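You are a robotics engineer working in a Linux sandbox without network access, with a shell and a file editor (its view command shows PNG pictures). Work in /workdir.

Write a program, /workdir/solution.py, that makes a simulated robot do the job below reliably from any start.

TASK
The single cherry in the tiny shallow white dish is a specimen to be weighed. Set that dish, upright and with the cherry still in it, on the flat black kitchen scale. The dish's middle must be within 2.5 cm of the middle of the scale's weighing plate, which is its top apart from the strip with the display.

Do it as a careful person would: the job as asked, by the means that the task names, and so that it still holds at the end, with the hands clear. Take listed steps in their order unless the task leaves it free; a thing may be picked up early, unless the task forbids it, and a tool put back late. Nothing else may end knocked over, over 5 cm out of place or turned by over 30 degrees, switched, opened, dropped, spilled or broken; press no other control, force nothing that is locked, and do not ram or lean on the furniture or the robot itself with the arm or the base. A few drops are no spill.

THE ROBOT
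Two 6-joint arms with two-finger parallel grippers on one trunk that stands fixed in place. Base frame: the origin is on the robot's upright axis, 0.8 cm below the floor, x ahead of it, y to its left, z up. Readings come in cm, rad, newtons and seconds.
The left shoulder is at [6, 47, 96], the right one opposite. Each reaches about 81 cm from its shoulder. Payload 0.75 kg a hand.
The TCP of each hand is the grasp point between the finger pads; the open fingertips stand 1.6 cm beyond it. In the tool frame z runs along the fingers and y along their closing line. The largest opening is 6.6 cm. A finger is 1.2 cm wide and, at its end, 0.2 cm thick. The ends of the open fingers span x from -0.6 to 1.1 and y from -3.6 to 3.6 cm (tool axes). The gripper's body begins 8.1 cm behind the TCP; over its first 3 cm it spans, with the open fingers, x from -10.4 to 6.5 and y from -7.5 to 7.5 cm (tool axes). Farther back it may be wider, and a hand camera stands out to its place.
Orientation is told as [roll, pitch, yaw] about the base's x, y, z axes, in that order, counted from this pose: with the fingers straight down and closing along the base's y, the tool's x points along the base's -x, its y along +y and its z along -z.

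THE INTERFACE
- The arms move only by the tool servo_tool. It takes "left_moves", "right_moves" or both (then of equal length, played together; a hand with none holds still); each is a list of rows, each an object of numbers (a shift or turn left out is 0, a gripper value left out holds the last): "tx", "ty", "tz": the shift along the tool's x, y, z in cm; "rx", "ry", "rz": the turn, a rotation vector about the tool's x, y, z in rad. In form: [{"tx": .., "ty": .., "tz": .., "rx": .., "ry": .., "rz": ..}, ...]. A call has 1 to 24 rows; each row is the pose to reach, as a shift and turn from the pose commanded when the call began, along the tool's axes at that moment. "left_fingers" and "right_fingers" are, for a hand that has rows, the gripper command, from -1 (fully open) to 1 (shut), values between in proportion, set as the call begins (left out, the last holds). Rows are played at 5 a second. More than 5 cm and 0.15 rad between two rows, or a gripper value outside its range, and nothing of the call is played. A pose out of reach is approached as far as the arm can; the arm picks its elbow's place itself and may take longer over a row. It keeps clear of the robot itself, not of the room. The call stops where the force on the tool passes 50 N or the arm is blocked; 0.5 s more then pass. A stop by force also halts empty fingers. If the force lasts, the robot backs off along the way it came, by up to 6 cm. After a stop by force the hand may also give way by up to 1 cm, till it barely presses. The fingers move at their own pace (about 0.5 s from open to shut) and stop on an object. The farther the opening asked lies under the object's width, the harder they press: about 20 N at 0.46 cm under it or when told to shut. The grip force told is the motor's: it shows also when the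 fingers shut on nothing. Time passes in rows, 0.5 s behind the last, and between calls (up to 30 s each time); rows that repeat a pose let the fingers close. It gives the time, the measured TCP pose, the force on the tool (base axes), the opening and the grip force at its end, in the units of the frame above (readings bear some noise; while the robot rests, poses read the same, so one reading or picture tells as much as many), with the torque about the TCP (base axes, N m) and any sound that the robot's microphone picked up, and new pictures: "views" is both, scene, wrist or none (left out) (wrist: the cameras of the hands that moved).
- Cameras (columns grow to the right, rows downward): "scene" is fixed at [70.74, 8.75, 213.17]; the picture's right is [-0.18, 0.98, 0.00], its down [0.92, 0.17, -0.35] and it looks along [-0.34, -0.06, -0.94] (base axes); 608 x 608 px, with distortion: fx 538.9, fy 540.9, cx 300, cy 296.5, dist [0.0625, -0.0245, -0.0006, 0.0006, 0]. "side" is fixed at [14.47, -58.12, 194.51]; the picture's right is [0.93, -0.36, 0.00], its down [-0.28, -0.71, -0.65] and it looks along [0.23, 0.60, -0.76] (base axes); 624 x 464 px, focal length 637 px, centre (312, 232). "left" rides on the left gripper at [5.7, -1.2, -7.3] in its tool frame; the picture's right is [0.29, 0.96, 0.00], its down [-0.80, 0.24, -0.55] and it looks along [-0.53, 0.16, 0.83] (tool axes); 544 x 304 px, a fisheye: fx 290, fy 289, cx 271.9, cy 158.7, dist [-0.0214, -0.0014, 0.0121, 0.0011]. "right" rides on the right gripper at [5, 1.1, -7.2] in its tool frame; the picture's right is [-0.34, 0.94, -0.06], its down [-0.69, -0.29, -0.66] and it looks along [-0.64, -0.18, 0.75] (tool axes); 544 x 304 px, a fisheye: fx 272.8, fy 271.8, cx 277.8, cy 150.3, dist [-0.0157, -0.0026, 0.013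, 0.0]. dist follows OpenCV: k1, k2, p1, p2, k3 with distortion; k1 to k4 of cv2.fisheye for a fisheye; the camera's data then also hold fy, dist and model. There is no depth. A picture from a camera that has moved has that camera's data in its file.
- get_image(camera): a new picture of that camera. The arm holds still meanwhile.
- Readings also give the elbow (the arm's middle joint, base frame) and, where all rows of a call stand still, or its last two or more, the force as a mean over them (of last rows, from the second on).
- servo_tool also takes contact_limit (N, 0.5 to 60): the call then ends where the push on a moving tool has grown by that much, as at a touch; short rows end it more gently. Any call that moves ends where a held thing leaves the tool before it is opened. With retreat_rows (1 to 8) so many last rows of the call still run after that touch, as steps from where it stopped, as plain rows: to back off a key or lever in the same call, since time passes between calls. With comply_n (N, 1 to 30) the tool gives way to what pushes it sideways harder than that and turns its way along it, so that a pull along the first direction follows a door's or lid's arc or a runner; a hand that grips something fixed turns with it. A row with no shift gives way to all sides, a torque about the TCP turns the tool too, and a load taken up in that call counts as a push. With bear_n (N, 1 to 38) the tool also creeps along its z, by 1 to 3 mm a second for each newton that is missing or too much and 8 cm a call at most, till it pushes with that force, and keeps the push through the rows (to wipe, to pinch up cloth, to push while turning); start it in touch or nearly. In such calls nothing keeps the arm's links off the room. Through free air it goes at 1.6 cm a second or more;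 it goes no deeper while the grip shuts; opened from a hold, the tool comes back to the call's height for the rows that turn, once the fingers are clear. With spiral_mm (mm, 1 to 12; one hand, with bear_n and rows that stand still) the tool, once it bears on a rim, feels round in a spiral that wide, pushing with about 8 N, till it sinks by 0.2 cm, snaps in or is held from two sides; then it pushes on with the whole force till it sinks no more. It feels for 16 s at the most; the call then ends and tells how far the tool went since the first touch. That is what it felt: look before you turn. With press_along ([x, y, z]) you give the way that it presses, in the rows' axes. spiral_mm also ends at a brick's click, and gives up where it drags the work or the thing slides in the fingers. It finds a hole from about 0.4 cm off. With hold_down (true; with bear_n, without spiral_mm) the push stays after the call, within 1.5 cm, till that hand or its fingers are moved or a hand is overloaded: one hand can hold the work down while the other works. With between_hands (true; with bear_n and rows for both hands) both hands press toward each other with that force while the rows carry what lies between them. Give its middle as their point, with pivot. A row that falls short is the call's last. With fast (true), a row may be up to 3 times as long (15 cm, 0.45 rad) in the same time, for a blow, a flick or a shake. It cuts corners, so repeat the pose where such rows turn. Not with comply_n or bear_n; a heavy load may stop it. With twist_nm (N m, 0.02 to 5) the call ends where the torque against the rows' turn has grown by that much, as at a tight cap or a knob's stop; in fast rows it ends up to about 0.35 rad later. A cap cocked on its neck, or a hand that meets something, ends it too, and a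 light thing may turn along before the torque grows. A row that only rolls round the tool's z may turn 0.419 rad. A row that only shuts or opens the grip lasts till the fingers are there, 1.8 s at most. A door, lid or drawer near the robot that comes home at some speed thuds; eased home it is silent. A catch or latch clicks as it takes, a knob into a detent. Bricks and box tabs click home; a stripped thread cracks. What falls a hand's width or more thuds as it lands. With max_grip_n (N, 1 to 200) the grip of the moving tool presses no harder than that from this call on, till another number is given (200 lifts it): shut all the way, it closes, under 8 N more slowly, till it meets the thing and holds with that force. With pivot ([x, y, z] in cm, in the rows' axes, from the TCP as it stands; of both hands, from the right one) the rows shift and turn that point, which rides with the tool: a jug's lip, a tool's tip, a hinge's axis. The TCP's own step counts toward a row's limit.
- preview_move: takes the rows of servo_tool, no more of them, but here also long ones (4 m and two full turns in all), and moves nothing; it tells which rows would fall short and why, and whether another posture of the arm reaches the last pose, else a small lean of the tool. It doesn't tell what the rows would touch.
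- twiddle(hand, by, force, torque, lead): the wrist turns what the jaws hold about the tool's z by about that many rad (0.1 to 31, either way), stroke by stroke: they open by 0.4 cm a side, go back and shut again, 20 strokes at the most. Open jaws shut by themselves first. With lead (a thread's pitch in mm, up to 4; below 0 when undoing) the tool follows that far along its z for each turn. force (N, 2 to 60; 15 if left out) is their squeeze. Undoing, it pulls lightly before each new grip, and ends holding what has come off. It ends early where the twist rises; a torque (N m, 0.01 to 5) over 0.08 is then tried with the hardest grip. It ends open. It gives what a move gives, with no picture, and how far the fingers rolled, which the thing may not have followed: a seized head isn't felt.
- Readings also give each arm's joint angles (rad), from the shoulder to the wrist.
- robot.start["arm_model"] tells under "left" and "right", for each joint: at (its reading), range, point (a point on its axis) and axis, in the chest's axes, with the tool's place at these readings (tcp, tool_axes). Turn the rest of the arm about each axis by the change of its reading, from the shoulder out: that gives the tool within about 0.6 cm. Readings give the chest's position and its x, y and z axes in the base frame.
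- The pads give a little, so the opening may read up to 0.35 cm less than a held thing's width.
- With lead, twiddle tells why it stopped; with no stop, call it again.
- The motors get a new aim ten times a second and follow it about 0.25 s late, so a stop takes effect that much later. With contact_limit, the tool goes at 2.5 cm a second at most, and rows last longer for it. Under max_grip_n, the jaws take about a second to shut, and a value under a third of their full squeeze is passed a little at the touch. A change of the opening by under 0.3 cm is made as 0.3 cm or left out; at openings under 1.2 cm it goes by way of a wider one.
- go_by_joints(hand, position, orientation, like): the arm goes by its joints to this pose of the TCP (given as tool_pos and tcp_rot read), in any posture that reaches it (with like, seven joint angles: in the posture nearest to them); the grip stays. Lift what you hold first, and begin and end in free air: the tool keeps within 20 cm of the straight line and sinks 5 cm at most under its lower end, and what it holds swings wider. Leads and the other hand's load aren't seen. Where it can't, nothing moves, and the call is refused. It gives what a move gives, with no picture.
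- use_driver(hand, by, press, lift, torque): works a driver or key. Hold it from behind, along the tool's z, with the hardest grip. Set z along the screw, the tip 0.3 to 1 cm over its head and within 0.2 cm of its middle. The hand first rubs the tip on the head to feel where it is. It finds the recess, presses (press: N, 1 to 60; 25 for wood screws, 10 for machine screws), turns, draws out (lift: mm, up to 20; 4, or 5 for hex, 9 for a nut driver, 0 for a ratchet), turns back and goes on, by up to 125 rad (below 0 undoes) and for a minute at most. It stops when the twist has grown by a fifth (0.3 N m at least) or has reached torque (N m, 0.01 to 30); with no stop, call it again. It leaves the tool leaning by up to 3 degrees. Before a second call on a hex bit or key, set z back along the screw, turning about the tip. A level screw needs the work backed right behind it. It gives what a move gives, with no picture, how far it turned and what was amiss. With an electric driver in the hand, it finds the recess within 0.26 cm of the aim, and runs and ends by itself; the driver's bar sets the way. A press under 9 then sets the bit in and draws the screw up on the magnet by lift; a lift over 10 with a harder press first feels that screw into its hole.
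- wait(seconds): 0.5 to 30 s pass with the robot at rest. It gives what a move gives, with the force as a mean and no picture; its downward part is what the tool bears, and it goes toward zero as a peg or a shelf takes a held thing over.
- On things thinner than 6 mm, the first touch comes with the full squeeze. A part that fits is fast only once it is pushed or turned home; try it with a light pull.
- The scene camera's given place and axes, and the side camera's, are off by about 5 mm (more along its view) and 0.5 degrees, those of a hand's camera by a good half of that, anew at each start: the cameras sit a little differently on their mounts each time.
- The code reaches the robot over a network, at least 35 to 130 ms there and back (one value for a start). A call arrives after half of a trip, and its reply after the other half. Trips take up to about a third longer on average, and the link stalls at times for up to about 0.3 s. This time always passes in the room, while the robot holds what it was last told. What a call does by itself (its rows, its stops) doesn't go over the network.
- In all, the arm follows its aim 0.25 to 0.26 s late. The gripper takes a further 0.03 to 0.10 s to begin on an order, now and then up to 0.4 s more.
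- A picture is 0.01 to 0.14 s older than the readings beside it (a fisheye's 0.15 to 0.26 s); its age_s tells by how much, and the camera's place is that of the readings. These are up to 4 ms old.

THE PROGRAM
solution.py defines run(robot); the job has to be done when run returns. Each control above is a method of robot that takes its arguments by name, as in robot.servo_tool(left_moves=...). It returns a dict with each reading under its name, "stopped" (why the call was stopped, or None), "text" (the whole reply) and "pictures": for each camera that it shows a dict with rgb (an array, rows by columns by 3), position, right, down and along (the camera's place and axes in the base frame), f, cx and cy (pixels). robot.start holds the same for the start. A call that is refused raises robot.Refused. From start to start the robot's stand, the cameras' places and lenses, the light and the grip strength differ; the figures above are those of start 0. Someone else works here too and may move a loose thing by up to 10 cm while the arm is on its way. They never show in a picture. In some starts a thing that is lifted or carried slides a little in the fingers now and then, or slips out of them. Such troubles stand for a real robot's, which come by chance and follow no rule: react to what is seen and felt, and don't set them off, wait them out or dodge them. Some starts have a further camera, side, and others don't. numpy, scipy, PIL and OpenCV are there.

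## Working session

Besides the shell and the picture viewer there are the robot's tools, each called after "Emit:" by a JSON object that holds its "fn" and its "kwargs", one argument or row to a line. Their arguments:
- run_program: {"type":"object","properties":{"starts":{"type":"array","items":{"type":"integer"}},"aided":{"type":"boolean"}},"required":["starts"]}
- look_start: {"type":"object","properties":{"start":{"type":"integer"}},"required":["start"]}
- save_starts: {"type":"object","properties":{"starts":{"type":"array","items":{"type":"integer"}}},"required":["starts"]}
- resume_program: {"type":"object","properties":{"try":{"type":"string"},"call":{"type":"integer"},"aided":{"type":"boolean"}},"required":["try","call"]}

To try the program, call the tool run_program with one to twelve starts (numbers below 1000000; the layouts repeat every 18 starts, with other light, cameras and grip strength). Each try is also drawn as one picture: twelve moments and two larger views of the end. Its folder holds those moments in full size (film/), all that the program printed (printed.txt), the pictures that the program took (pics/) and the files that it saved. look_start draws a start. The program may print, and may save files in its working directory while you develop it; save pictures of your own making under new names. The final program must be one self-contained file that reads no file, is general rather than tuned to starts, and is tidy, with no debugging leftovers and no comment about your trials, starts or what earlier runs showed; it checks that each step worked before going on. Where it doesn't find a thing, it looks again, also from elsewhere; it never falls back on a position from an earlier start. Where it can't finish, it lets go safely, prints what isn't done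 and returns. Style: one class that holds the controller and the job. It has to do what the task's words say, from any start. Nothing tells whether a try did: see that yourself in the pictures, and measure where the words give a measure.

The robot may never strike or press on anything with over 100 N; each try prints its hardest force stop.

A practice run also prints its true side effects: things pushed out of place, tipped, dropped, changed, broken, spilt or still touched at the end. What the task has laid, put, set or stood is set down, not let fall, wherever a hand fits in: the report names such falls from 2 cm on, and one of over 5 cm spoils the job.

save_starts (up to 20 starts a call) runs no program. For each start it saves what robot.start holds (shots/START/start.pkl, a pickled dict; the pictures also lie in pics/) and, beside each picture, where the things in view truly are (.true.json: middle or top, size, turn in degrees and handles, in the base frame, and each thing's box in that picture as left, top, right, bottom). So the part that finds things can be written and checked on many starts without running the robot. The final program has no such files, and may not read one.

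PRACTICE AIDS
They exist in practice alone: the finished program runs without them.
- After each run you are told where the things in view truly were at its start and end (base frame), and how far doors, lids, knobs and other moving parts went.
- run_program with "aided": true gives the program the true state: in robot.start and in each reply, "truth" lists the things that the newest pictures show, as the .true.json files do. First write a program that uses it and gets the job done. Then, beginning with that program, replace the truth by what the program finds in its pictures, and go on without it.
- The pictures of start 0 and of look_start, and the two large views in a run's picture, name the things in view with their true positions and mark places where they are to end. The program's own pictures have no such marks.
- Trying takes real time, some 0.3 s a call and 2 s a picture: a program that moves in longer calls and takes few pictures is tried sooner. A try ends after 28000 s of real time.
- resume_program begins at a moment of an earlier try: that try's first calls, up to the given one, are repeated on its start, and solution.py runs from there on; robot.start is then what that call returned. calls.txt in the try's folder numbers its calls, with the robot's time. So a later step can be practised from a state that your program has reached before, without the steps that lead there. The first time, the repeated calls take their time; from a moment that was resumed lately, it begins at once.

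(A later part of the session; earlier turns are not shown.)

Emit:
{"fn": "run_program", "kwargs": {
  "starts": [1824,1842,2011,1885,3118],
  "aided": true
}}

```text
start 1824: the program ran to its end; ended at 317 s after 146 calls; force stops 0; side effects: none; picture: runs/021_start1824/film.png
truly, at the start (base frame, cm): salt dish middle [62.7, -4.6, 96.9], turned 78.0 degrees; kitchen scale pan top [62.2, 11.0, 97.6], turned -134.0 degrees; kitchen scale tare button middle [51.3, 14.1, 97.7], slid to -0.0 (shut 0.0, open 0.2); kitchen scale middle [60.9, 12.2, 96.7], turned -134.0 degrees; cherry middle [62.7, -4.6, 97.3], turned -134.0 degrees
truly, at the end (base frame, cm): salt dish middle [59.8, -4.3, 96.9], turned 15.0 degrees; kitchen scale pan top [62.2, 11.0, 97.6], turned -134.0 degrees; kitchen scale tare button middle [51.3, 14.1, 97.7], slid to -0.0 (shut 0.0, open 0.2)
truly, parts that move: kitchen scale tare button slides from 0 (shut) to 2 (open) mm: -0 at the start, -0 to -0 on the way, -0 at the end; sideboard cutlery drawer slides from 0 (shut) to 289 (open) mm: 0 at the start, 0 to 0 on the way, 0 at the end
None

start 1842: the program ran to its end; ended at 323 s after 138 calls; force stops 0; side effects: none; picture: runs/021_start1842/film.png
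truly, at the start (base frame, cm): salt dish middle [62.7, -4.6, 96.9], turned 78.0 degrees; kitchen scale pan top [62.2, 11.1, 97.6], turned -134.0 degrees; kitchen scale tare button middle [51.3, 14.1, 97.7], slid to -0.0 (shut 0.0, open 0.2); kitchen scale middle [60.9, 12.2, 96.7], turned -134.0 degrees; cherry middle [62.7, -4.6, 97.3], turned -134.0 degrees
truly, at the end (base frame, cm): salt dish middle [64.2, -4.4, 96.9], turned 61.0 degrees; kitchen scale pan top [62.2, 11.1, 97.6], turned -134.0 degrees; kitchen scale tare button middle [51.3, 14.1, 97.7], slid to -0.0 (shut 0.0, open 0.2)
truly, parts that move: kitchen scale tare button slides from 0 (shut) to 2 (open) mm: -0 at the start, -0 to -0 on the way, -0 at the end; sideboard cutlery drawer slides from 0 (shut) to 289 (open) mm: 0 at the start, 0 to 0 on the way, 0 at the end
None

start 2011: the program ran to its end; ended at 303 s after 132 calls; force stops 0; side effects: none; picture: runs/021_start2011/film.png
truly, at the start (base frame, cm): salt dish middle [62.3, -7.0, 108.2], turned 79.0 degrees; kitchen scale pan top [61.5, 10.5, 108.9], turned -133.0 degrees; kitchen scale tare button middle [49.3, 13.8, 109.1], slid to -0.0 (shut 0.0, open 0.2); postcard middle [64.5, 26.9, 107.0], turned -43.0 degrees; postcard middle [71.4, 32.7, 113.1], turned -43.0 degrees; postcard middle [72.2, 33.6, 113.1], turned -43.0 degrees; postcard rack middle [72.3, 33.6, 111.1], turned -133.0 degrees; postcard middle [73.1, 34.6, 113.1], turned -43.0 degrees
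truly, at the end (base frame, cm): salt dish middle [61.4, -7.3, 108.2], turned 49.0 degrees; kitchen scale pan top [61.5, 10.5, 108.9], turned -133.0 degrees; kitchen scale tare button middle [49.3, 13.8, 109.1], slid to -0.0 (shut 0.0, open 0.2); postcard middle [64.5, 26.9, 107.0], turned -43.0 degrees
truly, parts that move: kitchen scale tare button slides from 0 (shut) to 2 (open) mm: -0 at the start, -0 to -0 on the way, -0 at the end; sideboard cutlery drawer slides from 0 (shut) to 323 (open) mm: 0 at the start, 0 to 0 on the way, 0 at the end
None

start 1885: the program ran to its end; ended at 320 s after 136 calls; force stops 0; side effects: none; picture: runs/021_start1885/film.png
truly, at the start (base frame, cm): salt dish middle [62.3, -7.0, 108.2], turned 79.0 degrees; kitchen scale pan top [61.5, 10.5, 108.9], turned -133.0 degrees; kitchen scale tare button middle [49.3, 13.8, 109.1], slid to -0.0 (shut 0.0, open 0.2); postcard middle [64.5, 26.9, 107.0], turned -43.0 degrees; postcard middle [71.4, 32.7, 113.1], turned -43.0 degrees; postcard middle [72.2, 33.6, 113.1], turned -43.0 degrees; postcard rack middle [72.3, 33.6, 111.1], turned -133.0 degrees; postcard middle [73.1, 34.6, 113.1], turned -43.0 degrees
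truly, at the end (base frame, cm): salt dish middle [63.3, -7.3, 108.2], turned 47.0 degrees; kitchen scale pan top [61.5, 10.5, 108.9], turned -133.0 degrees; kitchen scale tare button middle [49.3, 13.8, 109.1], slid to -0.0 (shut 0.0, open 0.2); postcard middle [64.5, 26.9, 107.0], turned -43.0 degrees
truly, parts that move: kitchen scale tare button slides from 0 (shut) to 2 (open) mm: -0 at the start, -0 to -0 on the way, -0 at the end; sideboard cutlery drawer slides from 0 (shut) to 323 (open) mm: 0 at the start, 0 to 0 on the way, 0 at the end
None

start 3118: the program ran to its end; ended at 274 s after 137 calls; force stops 0; side effects: none; picture: runs/021_start3118/film.png
truly, at the start (base frame, cm): salt dish middle [55.9, 4.5, 104.2], turned 79.0 degrees; kitchen scale pan top [55.2, 21.1, 104.9], turned -133.0 degrees; kitchen scale tare button middle [43.6, 24.3, 105.0], slid to -0.0 (shut 0.0, open 0.2); postcard middle [58.2, 36.7, 103.1], turned -43.0 degrees; postcard middle [64.7, 42.2, 108.8], turned -43.0 degrees; kitchen scale middle [53.9, 22.4, 104.0], turned -133.0 degrees; postcard middle [65.6, 43.1, 108.8], turned -43.0 degrees; postcard middle [66.4, 44.0, 108.8], turned -43.0 degrees; postcard rack middle [65.6, 43.1, 107.0], turned -133.0 degrees; memo pencil middle [67.9, 59.7, 129.0], turned -133.0 degrees; seed booklet cover middle [72.6, 47.7, 109.5], turned to 0.0 degrees (shut 0.0, open 175.0); seed booklet middle [73.0, 47.4, 109.5], turned -133.0 degrees; receipt book cover middle [74.6, 45.8, 110.1], turned to -0.0 degrees (shut 0.0, open 175.0)
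truly, at the end (base frame, cm): salt dish middle [57.8, 3.9, 104.2], turned -49.0 degrees; kitchen scale pan top [55.2, 21.1, 104.9], turned -133.0 degrees; kitchen scale tare button middle [43.6, 24.3, 105.0], slid to -0.0 (shut 0.0, open 0.2); kitchen scale middle [53.9, 22.4, 104.0], turned -133.0 degrees; postcard middle [58.2, 36.7, 103.1], turned -43.0 degrees
truly, parts that move: kitchen scale tare button slides from 0 (shut) to 2 (open) mm: -0 at the start, -0 to -0 on the way, -0 at the end; seed booklet cover turns from 0 (shut) to 175 (open) degrees: 0 at the start, 0 to 0 on the way, 0 at the end; receipt book cover turns from 0 (shut) to 175 (open) degrees: -0 at the start, -0 to -0 on the way, -0 at the end
None
```

```bash
cd /workdir && grep RES runs/021_*/dev.txt | sed -E 's/runs.021_start//; s/.dev.txt:RES//; s/  +/ /g' | sort -k2,2n -s
```

```text
1824 0 lean 45 shift [-1.06 -0.36 0.5 ] tilt 11 fit [1.3 4.9] o 0.42 cherry -1.5 -1.2
1824 0 lean 55 shift [0.28 0.14 0.1 ] tilt 2 fit [-1. 1.5] o 0.54 cherry -1.3 -1.1
1842 0 lean 45 shift [-0.37 -0.17 0.2 ] tilt 3 fit [-2.6 -0.2] o 0.64 cherry -0.2 -0.4
1842 0 lean 45 shift [-0.34 -0.21 0.1 ] tilt 2 fit [-2. -0.1] o 0.6 cherry -0.5 -0.7
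1885 0 lean 50 shift [0.03 0.5 0.1 ] tilt 2 fit [-0.9 1.7] o 0.66 cherry -0.1 -0.9
1885 0 lean 55 shift [-0.07 0.19 0.1 ] tilt 2 fit [-0.4 1.9] o 0.66 cherry -1.4 -1.7
2011 0 lean 50 shift [-0.7 0.05 0.6 ] tilt 12 fit [-4.2 5.8] o 0.6 cherry -0.8 -1.2
2011 0 lean 50 shift [-0.55 0.19 0.7 ] tilt 15 fit [-6.2 7.9] o 0.48 cherry -1.6 -1.6
3118 0 lean 45 shift [ 0.7 -0.5 0. ] tilt 1 fit [0. 0.6] o 0.59 cherry -1.4 -0.5
3118 0 lean 45 shift [ 0.84 -0.52 0. ] tilt 1 fit [-0.5 0.2] o 0.53 cherry -0.2 0.4
1824 0.25 lean 45 shift [-0.61 -0.36 0.5 ] tilt 11 fit [0.8 2.2] o 0.48 cherry 0.0 -1.1
1824 0.25 lean 40 shift [-0.8 -0.11 0.5 ] tilt 12 fit [ 0.8 -0.5] o 0.45 cherry -1.0 -1.3
1842 0.25 lean 45 shift [-0.09 -0.2 0.1 ] tilt 1 fit [-0.9 0.8] o 0.56 cherry 0.0 -0.2
1842 0.25 lean 45 shift [-0.06 -0.28 0.3 ] tilt 4 fit [-2. 2.9] o 0.61 cherry -0.6 -0.7
1885 0.25 lean 50 shift [0.72 0.35 0.1 ] tilt 1 fit [0.2 0.4] o 0.65 cherry 0.0 -0.1
1885 0.25 lean 55 shift [0.67 0.01 0. ] tilt 0 fit [1.4 0.9] o 0.82 cherry -1.0 -1.4
2011 0.25 lean 50 shift [-0.42 0.09 0.3 ] tilt 7 fit [-4. 5.1] o 0.64 cherry 0.0 -1.0
2011 0.25 lean 50 shift [-0.3 0.28 0.2 ] tilt 3 fit [-1. 1.9] o 0.64 cherry -1.6 -1.6
3118 0.25 lean 40 shift [ 0.76 -0.18 0.1 ] tilt 2 fit [-0. 1.4] o 0.56 cherry 0.0 -1.4
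3118 0.25 lean 45 shift [ 0.72 -0.35 0.2 ] tilt 3 fit [-1.2 2.7] o 0.63 cherry -0.4 -0.3
1824 0.45 lean 40 shift [-0.89 -0.32 0.2 ] tilt 4 fit [-1.3 3.8] o 0.29 cherry -0.1 -0.9
1824 0.45 lean 45 shift [-0.34 -0.11 0.4 ] tilt 8 fit [3.7 0.4] o 0.42 cherry -1.4 -1.5
1842 0.45 lean 45 shift [ 0.19 -0.12 0.1 ] tilt 1 fit [-0.3 0.7] o 0.62 cherry -0.4 -0.6
1842 0.45 lean 45 shift [-0.06 -0.28 0.1 ] tilt 1 fit [-0.4 0.4] o 0.61 cherry -0.6 -0.6
1885 0.45 the hand did not get where it should
1885 0.45 lean 55 shift [ 1.97 -0.11 0.1 ] tilt 2 fit [0.7 0.1] o 0.36 cherry -1.5 -0.6
2011 0.45 lean 50 shift [-0.22 0.34 0.2 ] tilt 4 fit [1.3 2.8] o 0.68 cherry -1.7 -1.5
2011 0.45 lean 50 shift [-0.06 0.08 0.2 ] tilt 3 fit [0.5 2.2] o 0.64 cherry -0.6 -0.8
3118 0.45 lean 45 shift [ 1.39 -0.27 0.1 ] tilt 2 fit [0.3 1.9] o 0.49 cherry -0.4 -0.4
3118 0.45 lean 45 shift [ 1.93 -1.14 0.1 ] tilt 3 fit [-2.1 1.8] o 0.43 cherry 0.5 -0.5
```

```bash
cd /workdir && cat build.sh && cat part1.py
```

```text
#!/bin/sh
cd /workdir
if [ "$1" = final ]; then cat part1.py part2.py > solution.py; else (cat part1.py part2.py; sed "s/OPTIONS/$1/" shim.py) > solution.py; fi
cat part1.py part2.py > lib.py
python3 -m py_compile solution.py
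"""Set the tiny dish, with its cherry, on the middle of the kitchen scale's weighing plate.

The dish is wider than the jaws, so it is pinched by its wall. A fixed camera finds the things,
the hand's camera guides the fingers, and the fixed camera checks the result. Where no single arm
reaches both dish and plate, one arm first sets the dish down within reach of the other. A cherry
that leaves the dish is laid back into it.
Lengths are in cm, angles in rad, forces in N, places in the base frame.
"""
import itertools
from types import SimpleNamespace as Record

import cv2
import numpy as np
from scipy.optimize import least_squares, minimize
from scipy.spatial.transform import Rotation

AHEAD, LEFT, UP = np.eye(3)

# The arms. Joints: swing, shoulder, elbow, forearm roll, wrist pitch, wrist roll.
SHOULDERS = {"left": np.array([6.0, 47.0, 96.0]), "right": np.array([6.0, -47.0, 96.0])}
UPPER_ARM, FOREARM, HAND = 30.585, 30.0, 19.98
FINGERS_DOWN = np.diag([-1.0, 1.0, -1.0])
FINGERS_AHEAD = np.array([-UP, LEFT, AHEAD]).T
FOLDED = [-1.85, 1.33, 0.0, 1.87, 0.0]
LOOKOUT = [-1.6, 0.45, 0.0, 1.85, 2.9]
LONGEST_STRETCH = 60.25
FINGER_CORNER = np.array([0.6, 0.0, 1.6])
HAND_BALLS = np.array([[2, 7.2, -8.7, 0.9], [2, -7.2, -8.7, 0.9], [3.2, 3.5, -9, 0.9],
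                       [3.2, -3.5, -9, 0.9], [1.5, 4, -6.5, 1.2], [1.5, -4, -6.5, 1.2],
                       [0.5, 1.9, -2, 0.7], [0.5, -1.9, -2, 0.7], [0, 0, -13, 3.5],
                       [0, 0, -19, 4]])
WIDE_OPEN, AJAR, SHUT = 6.6, 2.4, 0.0
LIGHT_GRIP, FULL_GRIP = 5, 200
ROW_KEYS = ("tx", "ty", "tz", "rx", "ry", "rz")
LEANS = np.radians(np.arange(15, 60, 5))
RELAY_COST, HIGHEST_COST = 6.0, 60.0

# The dish, in rim radii.
DISH_HEIGHT, DISH_DEPTH, DISH_FOOT, DISH_MOUTH = 0.715, 0.59, 0.795, 0.925
FLARE = np.arctan((1 - DISH_FOOT) / DISH_HEIGHT)

# Nominal measures, to be multiplied by the size that is seen. The scale's own frame has its
# origin in the middle of the weighing plate and the display towards -y.
DISH_RADIUS, CHERRY_RADIUS = 3.3, 1.2
SCALE_THICKNESS = 1.85
SCALE_BODY = (0.0, -1.83, 8.75, 11.3)
SCALE_MARKS = [(0, -10.7, 3.1, 1.28, 1), (0, -10.7, 1.8, 0.8, -0.3), (0, 7.35, 2.15, 0.35, 0.8),
               (5.65, -10.65, 0.35, 0.4, 0.5)]
SCALE_PATCHES = [(0, -10.3, 7, 2.2), (0, 7, 4.5, 1.8)]
PLATE_HEIGHT = 104.3


# ---------------------------------------------------------------- geometry

def norm(v):
    return np.linalg.norm(v, axis=-1)


def unit(v):
    return v / np.maximum(norm(v), 1e-9)[..., None]


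def turn(vectors):
    """Rotation matrices of rotation vectors."""
    flat = Rotation.from_rotvec(np.reshape(vectors, (-1, 3))).as_matrix()
    return flat.reshape(np.shape(vectors) + (3,))


def about(axis, angles):
    return turn(np.multiply.outer(angles, axis))


def turn_vector(matrix):
    return Rotation.from_matrix(matrix).as_rotvec()


def lean_of(axis):
    """The rotation vector that tips the vertical onto this axis."""
    return unit(np.cross(UP, axis)) * np.arccos(np.clip(axis[2], -1, 1))


def heading(angles):
    return np.stack([np.cos(angles), np.sin(angles), 0 * angles], -1)


def bearing(v):
    return np.arctan2(v[..., 1], v[..., 0])


def circle(count):
    return heading(np.arange(count) * 2 * np.pi / count)


def steps(half, step):
    count = int(np.ceil(half / step - 1e-6))
    return np.arange(-count, count + 1) * step


def level_grid(centre, half_x, half_y, step):
    x, y = np.meshgrid(steps(half_x, step), steps(half_y, step))
    return np.stack([x, y, 0 * x], -1) + centre


def outside_box(points, x, y, half_x, half_y):
    """Signed level distance from a rectangle."""
    over = abs(points[..., :2] - [x, y]) - [half_x, half_y]
    return norm(np.maximum(over, 0)) + np.minimum(over.max(-1), 0)


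def outside_scale(points, scale):
    local = (points - scale.middle) @ about(UP, scale.yaw) / scale.size
    return outside_box(local, *SCALE_BODY) * scale.size


def tool_pose(hand, joints):
    upper = about(UP, joints[0]) @ about(LEFT, joints[1])
    fore = upper @ about(LEFT, joints[2])
    axes = fore @ Rotation.from_euler("XYX", joints[3:]).as_matrix() @ FINGERS_AHEAD
    wrist = SHOULDERS[hand] + UPPER_ARM * upper[:, 0] + FOREARM * fore[:, 0]
    return wrist + HAND * axes[:, 2], axes


def tool_step(hand, start, end):
    """Shift and turn from one set of joint angles to another, in the tool's axes at the first."""
    (place, axes), (end_place, end_axes) = tool_pose(hand, start), tool_pose(hand, end)
    return np.r_[(end_place - place) @ axes, turn_vector(axes.T @ end_axes)]


def arm_joints(hand, place, axes):
    wrist = place - HAND * axes[:, 2] - SHOULDERS[hand]
    cosine = (wrist @ wrist - UPPER_ARM ** 2 - FOREARM ** 2) / (2 * UPPER_ARM * FOREARM)
    elbow = np.arccos(np.clip(cosine, -1, 0.997))
    shoulder = -np.arcsin(unit(wrist)[2]) - np.arctan2(FOREARM * np.sin(elbow),
                                                       UPPER_ARM + FOREARM * np.cos(elbow))
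    fore = about(UP, bearing(wrist)) @ about(LEFT, shoulder + elbow)
    rest = Rotation.from_matrix(fore.T @ axes @ FINGERS_AHEAD.T).as_euler("XYX")
    return np.array([bearing(wrist), shoulder, elbow, *rest])


def lead(joints, drag):
    """How far the command has to lie beyond the joints, against their sag and their friction.

    drag tells, from -1 to 1, which way each joint was last driven.
    """
    lever = UPPER_ARM * np.cos(joints[1]) + FOREARM * np.cos(joints[1] + joints[2])
    load = max(0.00055 * (lever - 12), 0.003)
    return [0, -load, 0, 0, 0, 0] + drag * [0.0025, load, 0.007, 0.003, 0.004, 0.003]


def eased(count):
    return (1 - np.cos(np.linspace(0, np.pi, count + 1)[1:])) / 2


def wall_pinch(radius, side, lean):
    """A grip on the dish's left (1) or right (-1) wall, with the fingers leaning ahead along it.

    Gives the tool's axes and its place from the middle of the rim.
    """
    tipped = about(AHEAD, -side * FLARE)
    axes = tipped @ about(LEFT, -lean) @ FINGERS_DOWN
    depth = DISH_DEPTH * radius - 0.35
    ahead = (depth * np.tan(lean + 0.2) - 1.2 * np.cos(lean)) / 4
    corner = side * (radius - 0.22) * LEFT - depth * tipped[:, 2] + ahead * AHEAD
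    return Record(side=side, lean=lean, axes=axes, offset=corner - axes @ FINGER_CORNER)


def fruit_pinch(lean):
    """A grip on the cherry with the fingertips: the tool's axes and its place from the middle."""
    axes = about(LEFT, -lean) @ FINGERS_DOWN
    return Record(side=0, lean=lean, axes=axes, offset=-axes[:, 2])


# ---------------------------------------------------------------- pictures

def project(pic, points):
    local = (points - pic["position"]) @ np.array([pic["right"], pic["down"], pic["along"]]).T
    x, y, z = np.moveaxis(local, -1, 0)
    k = pic.get("dist")
    if pic.get("model") == "fisheye":
        r = np.hypot(x, y) + 1e-9
        angle = np.arctan2(r, z)
        gain = angle * np.polyval([*k[::-1], 1], angle * angle) / r
        x, y = x * gain, y * gain
    else:
        x, y = x / np.maximum(z, 1), y / np.maximum(z, 1)
        if k is not None:
            r2 = np.minimum(x * x + y * y, 1.5)
            gain = 1 + r2 * (k[0] + r2 * (k[1] + r2 * k[4]))
            x, y = (x * gain + 2 * k[2] * x * y + k[3] * (r2 + 2 * x * x),
                    y * gain + 2 * k[3] * x * y + k[2] * (r2 + 2 * y * y))
    return np.stack([pic["cx"] + pic["f"] * x, pic["cy"] + pic.get("fy", pic["f"]) * y], -1)


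def pixels_per_cm(pic, point):
    return pic["f"] / norm(point - pic["position"])


def at_height(pic, point, height):
    """Slides a point along its line of sight to a height; also tells how sizes grow by that."""
    eye = pic["position"]
    growth = (height - eye[2]) / (point[2] - eye[2])
    return eye + (point - eye) * growth, growth


def sample(image, pixels):
    """Values at (column, row) places, NaN outside the picture."""
    places = np.float32(pixels).reshape(-1, pixels.shape[-2], 2)
    values = cv2.remap(image, places, None, cv2.INTER_LINEAR, borderValue=(np.nan,) * 4)
    return values.reshape(pixels.shape[:-1] + image.shape[2:])


def log_colours(pic, blur):
    return np.log(cv2.GaussianBlur(np.float32(pic["rgb"]), (0, 0), blur) + 8)


def whiteness(pic, blur):
    return log_colours(pic, blur)[..., 1:].mean(2)


def redness(pic):
    colours = log_colours(pic, 0.8)
    return colours[..., 0] - colours[..., 1]


def peaks(score, grid, count, apart):
    """Indices of the highest scores that lie some way apart."""
    score = score.copy()
    for _ in range(count):
        index = np.unravel_index(score.argmax(), score.shape)
        yield index
        score[norm(grid - grid[index]) < apart] = -np.inf


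def scale_pattern(points, softness):
    return sum(mark[4] * np.clip(0.5 - outside_box(points, *mark[:4]) / softness, 0, 1)
               for mark in SCALE_MARKS)


def scale_matcher(pic, near):
    """Gives a function that tells how well a scale's display and logo match the picture."""
    white = whiteness(pic, 0.2 * pixels_per_cm(pic, near))
    patches = [level_grid([x, y, 0], *half, 0.2).reshape(-1, 3) for x, y, *half in SCALE_PATCHES]
    patterns = [scale_pattern(patch, 0.7) for patch in patches]

    def match(scale):
        fits = []
        for patch, pattern in zip(patches, patterns):
            points = scale.middle + scale.size * patch @ about(UP, scale.yaw).T
            seen = sample(white, project(pic, points))
            seen = np.nan_to_num(seen, nan=np.median(np.nan_to_num(seen)))
            fits.append(np.cov(seen, pattern)[0, 1] / (pattern.std() * (seen.std() + 0.005)))
        return np.array(fits)

    return match


def find_scale(pic):
    """Searches a level plane for the scale's display and logo; their size gives a rough height."""
    step, centre = 0.6, np.array([50.0, 0.0, PLATE_HEIGHT])
    grid, window = level_grid(centre, 45, 105, step), level_grid(np.zeros(3), 15.6, 15.6, step)
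    view = sample(whiteness(pic, 0.3 * pixels_per_cm(pic, centre)), project(pic, grid))
    ground = cv2.medianBlur(np.uint8(np.nan_to_num(view, nan=4.0) * 45), 15) / np.float32(45)
    view = np.clip(np.nan_to_num(view - ground), -0.3, 1.2)
    plain = np.float32(abs(view) < 0.15)
    eye, extremes = pic["position"][2], np.array([0.87, 1.11])
    sizes = np.arange(*extremes * (eye - PLATE_HEIGHT) / (eye - extremes * PLATE_HEIGHT), 0.08)
    poses = list(itertools.product(np.radians(np.arange(0, 360, 4)), sizes))
    best, which = np.zeros(view.shape), np.zeros(view.shape, int)
    for number, (yaw, size) in enumerate(poses):
        local = window @ about(UP, yaw) / size
        top = np.float32(outside_box(local, *SCALE_BODY) < -0.7)
        ends = [outside_box(local, *patch) < 0 for patch in SCALE_PATCHES]
        pattern = scale_pattern(local, 0.9)
        score = cv2.filter2D(plain, -1, top / top.sum()) ** 2
        score /= cv2.filter2D(view * view + 0.004, -1, np.float32(sum(ends)))
        for end in ends:
            kernel = (pattern - pattern[end].mean()) * end
            score *= np.maximum(cv2.filter2D(view, -1, kernel / np.linalg.norm(kernel)), 0)
        which[score > best] = number
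        best = np.maximum(best, score)

    match, found = scale_matcher(pic, centre), []
    for index in peaks(best, grid, 4, 3.0):
        def varied(v, middle=grid[index], pose=poses[which[index]]):
            return Record(middle=middle + [v[0], v[1], 0], yaw=pose[0] + v[2] / 10,
                          size=pose[1] + v[3] / 10)

        options = dict(initial_simplex=0.5 * np.eye(5, 4), xatol=0.01, fatol=1e-4)
        found.append(varied(minimize(lambda v: -match(varied(v)).sum(), np.zeros(4),
                                     method="Nelder-Mead", options=options).x))
    scale = max(found, key=lambda s: match(s).sum())
    if match(scale).sum() < 1.68:
        return None
    scale.size *= eye / (eye + (scale.size - 1) * PLATE_HEIGHT)
    scale.middle = at_height(pic, scale.middle, scale.size * PLATE_HEIGHT)[0]
    return scale


def find_rings(pic, grid, radii, count):
    """White rings, best with something red inside, on a level grid: (score, middle, radius)."""
    step, pixels = grid[0, 1, 0] - grid[0, 0, 0], project(pic, grid)
    white, red = sample(whiteness(pic, 3 * step), pixels), sample(redness(pic), pixels)
    rows, columns = white.shape

    def around(view, radius):
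        pad = int(radius / step) + 1
        wide = np.pad(view, pad, constant_values=np.nan)
        shifts = np.rint(pad + circle(12) * radius / step).astype(int)
        return np.array([wide[j:j + rows, i:i + columns] for i, j, _ in shifts])

    best, size = np.zeros(white.shape), np.full(white.shape, radii[0])
    for radius in radii:
        ground = np.fmin(around(white, 1.2 * radius), around(white, 1.65 * radius) + 0.15)
        contrast = np.nan_to_num(np.sort(around(white, 0.87 * radius) - ground, 0)[:5].mean(0))
        k = max(int(0.4 * radius / step), 1)
        fruit = cv2.dilate(cv2.blur(np.nan_to_num(red), (k, k)), np.ones((2 * k - 1, 2 * k - 1)))
        fruit -= np.nan_to_num(around(red, 0.87 * radius)).mean(0)
        score = np.minimum(contrast, 0.8 + 0.2 * contrast) * (0.5 + np.clip(fruit, 0, 0.5))
        size[score > best] = radius
        best = np.maximum(best, score)
    return [(best[i], grid[i], size[i]) for i in peaks(best, grid, count, 1.6 * radii[0])]


def dish_edges(pic, dish):
    """The dish's visible edges: points in rim radii from its middle, pixels, outward normals.

    shaded marks those that may be darker inside than outside; weights discount crowded ones.
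    """
    frame, size = turn(lean_of(dish.axis)), dish.radius * pixels_per_cm(pic, dish.rim)
    eye = (pic["position"] - dish.rim) @ frame / dish.radius
    rim, gape = circle(48), size * unit(eye)[2]
    along = np.cross(UP, rim)
    grazing = (1 + np.tan(FLARE) * eye[2]) / max(norm(eye[:2]), 1e-6)
    near = rim @ heading(bearing(eye)) > grazing
    length = norm(np.cross(along, unit(eye))) + 1e-6
    both = np.clip((1 - DISH_MOUTH) * gape / length / 2 - 0.5, 0, 1) * (size > 30)
    far = np.clip(gape / 5 - 0.5, 0, 1)
    parts = [(rim, along, length * np.where(near, both, far)),
             (DISH_MOUTH * rim, -along, length * np.where(near, size > 30, both * far)),
             (DISH_FOOT * rim - DISH_HEIGHT * UP, along, length * near * DISH_FOOT)]
    if abs(grazing) < 0.8:
        for way in (-1, 1):
            top = heading(bearing(eye) + way * np.arccos(grazing))
            rise = (1 - DISH_FOOT) * top + DISH_HEIGHT * UP
            flank = top - np.outer(np.linspace(0.15, 0.85, 6), rise)
            parts.append((flank, [way * rise] * 6, [1] * 6))
    points, tangents, weights = (np.concatenate(column) for column in zip(*parts))
    points, tangents, weights = points[weights > 0], tangents[weights > 0], weights[weights > 0]
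    pixels = project(pic, dish.rim + dish.radius * points @ frame.T)
    run = project(pic, dish.rim + dish.radius * (points + 0.01 * tangents) @ frame.T) - pixels
    return Record(points=points @ frame.T, pixels=pixels, normals=unit(run)[:, ::-1] * [-1, 1],
                  shaded=(points[:, 2] < 0) | (gape < 0.12 * size), weights=weights)


def edge_support(slope, normals, shaded):
    """From 0 to 1: how well brightness slopes speak for edges with these outward normals."""
    size = norm(slope) + 1e-9
    facing = np.nan_to_num(-(slope * normals).sum(-1) / size)
    strength = np.nan_to_num(size ** 2 / (size ** 2 + 0.02 ** 2))
    return strength * facing ** 8 * np.where((facing > 0) | shaded, 1, 0.5)


def snap_dish(pic, grey, dish, shift, depth, tilt):
    """Draws a dish whose outline is nearly right, once shifted in the picture, onto the edges."""
    axis, distance = dish.axis, norm(dish.rim - pic["position"])
    for span in (5, 3, 2):
        edges = dish_edges(pic, dish)
        offsets = steps(min(span, 0.2 * dish.radius * pixels_per_cm(pic, dish.rim)), 0.2)
        across = edges.normals[:, None]
        lines = (edges.pixels + shift)[:, None] + offsets[:, None] * across
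        drop = np.nan_to_num(sample(grey, lines - across) - sample(grey, lines + across))
        drop = np.maximum(drop, -np.where(edges.shaded, 1, 0.4)[:, None] * drop)
        drop *= np.exp(-0.3 * (offsets / span) ** 2)
        found = lines[np.arange(len(lines)), drop.argmax(1)]
        trust = edges.weights * np.nan_to_num(np.clip(8 * drop.max(1) / sample(grey, found), 0, 1))

        def misfit(v):
            tipped = turn(v[3:])
            outline = project(pic, dish.rim + v[:3] + dish.radius * edges.points @ tipped.T)
            farther = norm(dish.rim + v[:3] - pic["position"]) - distance
            return np.r_[trust * ((outline - found) * edges.normals).sum(1), 100 * v[3:] @ axis,
                         0.1 * farther / (depth + 0.002),
                         0.3 * (tipped @ dish.axis - axis) / (tilt + 0.0005)]

        v = least_squares(misfit, np.zeros(6), loss="soft_l1", f_scale=0.3, x_scale="jac",
                          max_nfev=12).x
        dish = Record(rim=dish.rim + v[:3], axis=turn(v[3:]) @ dish.axis, radius=dish.radius)
        shift = 0
    return dish


def fit_dish(pic, guess, spread, depth, tilt):
    """Finds the dish's outline near a guess; its quality tells how much of the outline is seen.

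    The search goes so far across the view (spread), along it (depth) and from the axis (tilt).
    """
    sight, zoom = guess.rim - pic["position"], pixels_per_cm(pic, guess.rim)
    white = whiteness(pic, np.clip(zoom / 25, 0.8, 1.2))
    slope = np.stack(np.gradient(white)[::-1], -1)
    reach = int(spread * zoom) + 1
    slack = np.clip(0.08 * guess.radius * zoom, 1, 3)
    pad, block = 2 * reach + 1, np.ones((2 * int(slack) + 1,) * 2)
    maps = [np.float32(edge_support(slope, normal[:2], shaded))
            for shaded in (False, True) for normal in circle(16)]
    maps = [np.pad(cv2.blur(cv2.dilate(each, block), (3, 3)), pad) - 0.35 for each in maps]

    step = 1.7 * slack / (guess.radius * zoom)
    tilts, trials = steps(max(tilt - step / 2, 0), step), []
    for farther, *tip in itertools.product(steps(depth / norm(sight), step), tilts, tilts):
        dish = Record(rim=pic["position"] + sight * np.exp(farther), radius=guess.radius,
                      axis=turn([*tip, 0]) @ guess.axis)
        edges = dish_edges(pic, dish)
        corners = np.clip(np.rint(edges.pixels) + pad - reach, 0, np.add(white.shape[::-1], pad))
        kinds = np.rint(bearing(edges.normals) * 8 / np.pi) % 16 + 16 * edges.shaded
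        votes = sum(float(weight) * maps[k][j:j + pad, i:i + pad] for weight, k, (i, j)
                    in zip(edges.weights, np.int32(kinds), np.int32(corners)))
        _, most, _, where = cv2.minMaxLoc(votes)
        trials.append((most, dish, np.subtract(where, reach)))

    best, record = Record(**{**vars(guess), "quality": 0.0}), 0.0
    for _, dish, shift in sorted(trials, key=lambda trial: -trial[0])[:6] + [(0, guess, 0)]:
        dish = snap_dish(pic, np.exp(white), dish, shift, depth, tilt)
        edges = dish_edges(pic, dish)
        support = edge_support(sample(slope, edges.pixels), edges.normals, edges.shaded)
        dish.quality = np.average(support, weights=edges.weights)
        tipped = norm(dish.axis - guess.axis)
        score = edges.weights @ (support - 0.25) - 60 * tipped ** 2
        if (score > record and tipped < 2 * tilt + 0.02
                and abs(norm(dish.rim - pic["position"]) - norm(sight)) < 1.5 * depth + 0.3):
            best, record = dish, score
    return best


def offset_of(pic, dish):
    """How far from this place a fixed camera's picture shows the dish; None if it doesn't."""
    seen = fit_dish(pic, dish, 3.5, 6, 0)
    if seen.quality < 0.55:
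        return None
    return at_height(pic, seen.rim, dish.rim[2])[0] - dish.rim


def find_cherry(pic, dish):
    """The cherry's level offset from the dish's middle, or None if it is not seen in it."""
    red, middle = redness(pic), dish.rim - 0.2 * dish.radius * dish.axis
    spots = level_grid(np.zeros(3), 0.8, 0.8, 0.05).reshape(-1, 3)
    spots = dish.radius * spots[norm(spots) < 0.8]
    china = np.nan_to_num(sample(red, project(pic, dish.rim + 0.93 * dish.radius * circle(24))))
    excess = np.nan_to_num(sample(red, project(pic, middle + spots))) - np.median(china)
    fruit = excess > max(0.3, 0.5 * np.percentile(excess, 97))
    return spots[fruit].mean(0) if 0.05 < fruit.mean() < 0.55 else None


def find_stray(pic, before, scale):
    """A lone red patch that an earlier picture lacks, where all round is unchanged; or None."""
    step, height = 0.3, (CHERRY_RADIUS - SCALE_THICKNESS) * scale.size
    grid = level_grid(scale.middle + height * UP, 36, 36, step)
    now, then = (cv2.blur(np.nan_to_num(sample(log_colours(each, 0.8), project(pic, grid))), (5, 5))
                 for each in (pic, before))
    red = now[..., 0] - now[..., 1]
    ring = np.uint8(abs(norm(level_grid(np.zeros(3), 3, 3, step)) - 2.6) < step)
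    excess = red - np.maximum(then[..., 0] - then[..., 1], cv2.dilate(red, ring))
    score = excess - cv2.medianBlur(np.uint8(np.minimum(norm(now - then), 1) * 100), 31) / 200
    if score.max() < 0.15:
        return None
    spot = grid.reshape(-1, 3)[score.argmax()]
    on_plate = at_height(pic, spot, scale.middle[2] + CHERRY_RADIUS * scale.size)[0]
    return on_plate if outside_scale(on_plate, scale) < 0 else spot


def fit_cherry(pic, guess, radius):
    """The middle of the red ball nearest to a guess, its distance told by its width; or None."""
    step, sight = 0.05, guess - pic["position"]
    right = np.cross(sight, UP)
    frame = unit(np.array([right, np.cross(sight, right), sight]))
    grid = level_grid(np.zeros(3), 5, 5, step) @ frame + sight
    red = np.nan_to_num(sample(redness(pic), project(pic, pic["position"] + grid)))
    boxes = cv2.connectedComponentsWithStats(np.uint8(red > np.median(red) + 0.4))[2][1:] * step
    balls = [pic["position"] + (grid[0, 0] + [x + w / 2, y + 0.46 * w, 0] @ frame) * 2 * radius / w
             for x, y, w, h, _ in boxes if abs(w / radius - 2) < 0.45 and h > radius]
    return min(balls, key=lambda ball: norm(ball - guess), default=None)


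def postures(rim, radius, scale):
    """How a dish may lie at this place: level or, beside the scale, leaning on its edge."""
    yield Record(rim=rim, axis=UP, radius=radius)
    if 0 < outside_scale(rim, scale) < 1.3 * radius:
        away = max(circle(36), key=lambda way: outside_scale(rim + way, scale))
        yield Record(rim=rim + radius / 4 * UP, axis=unit(UP + 0.45 * away), radius=radius)


def find_dish(pic, scale):
    """Looks for the dish on the scale and on the table round it."""
    radius = DISH_RADIUS * scale.size
    on_plate = scale.middle[2] + DISH_HEIGHT * radius
    on_table = on_plate - SCALE_THICKNESS * scale.size
    grid = level_grid([*scale.middle[:2], on_table], 45, 45, 0.3)
    found = []
    for _, rim, seen in find_rings(pic, grid, radius * np.array([0.92, 1, 1.08]), 4):
        dish = max((fit_dish(pic, guess, 0.8, 10, 0) for guess in postures(rim, seen, scale)),
                   key=lambda fit: fit.quality + fit.axis[2] / 2)
        raised = outside_scale(at_height(pic, dish.rim, on_plate)[0], scale) < 0.5
        dish.rim, growth = at_height(pic, dish.rim, on_plate if raised else on_table)
        dish.radius *= growth
        dish.cherry = find_cherry(pic, dish)
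        if dish.quality > 0.65 and abs(dish.radius / radius - 1) < 0.15:
            found.append(dish)
    return max(found, key=lambda d: d.quality + (d.cherry is not None), default=None)


def find_bowls(pic, scale):
    """The bowls that the hand has to keep off: middle of the rim and radius of each."""
    grid = level_grid(scale.middle + 4.5 * scale.size * UP, 50, 50, 0.6)
    rings = find_rings(pic, grid, scale.size * np.arange(5.5, 10.5, 0.5), 6)
    return [(rim, radius) for score, rim, radius in rings
            if score > 0.5 and outside_scale(rim, scale) > radius / 2]


def free_spots(pic, dish, scale):
    """Places near the dish where it can stand, on bare table or plate, and the room to spare."""
    step, table = 0.25, scale.middle[2] - SCALE_THICKNESS * scale.size
    grid = level_grid([*dish.rim[:2], table], 24, 24, step)
    colours = sample(log_colours(pic, 0.15 * pixels_per_cm(pic, dish.rim)), project(pic, grid))
    from_scale = outside_scale(grid, scale)
    from_dish = np.minimum(norm(grid - at_height(pic, dish.rim, table)[0]),
                           norm((grid - dish.rim)[..., :2])) - dish.radius
    ring = (from_dish > 0.8) & (from_dish < 3) & (from_scale > 1)
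    change = colours - np.nanmedian(colours[ring if ring.any() else from_scale > 1], 0)
    shade = change.mean(-1)
    bare = ((abs(shade) < 0.6) & (norm(change - shade[..., None]) < 0.15)
            & (np.hypot(*np.gradient(shade, step)) < 0.3))
    bare = (bare | (from_dish < 0.9) | (from_scale < 1.5)) & (from_scale > 0)
    _, patches = cv2.connectedComponents(np.pad(cv2.medianBlur(np.uint8(bare), 3)[1:-1, 1:-1], 1))
    bare = np.uint8(np.isin(patches, patches[(patches > 0) & (from_scale < 1)]))
    room = np.maximum(cv2.distanceTransform(bare, cv2.DIST_L2, 5) * step,
                      np.minimum(-from_scale, 10.5 * scale.size - norm(grid - scale.middle)))
    grid[from_scale < 0, 2] = scale.middle[2]
    grid, spare = grid[::3, ::3], room[::3, ::3] - dish.radius
    return grid[spare > 0.4], spare[spare > 0.4]
```

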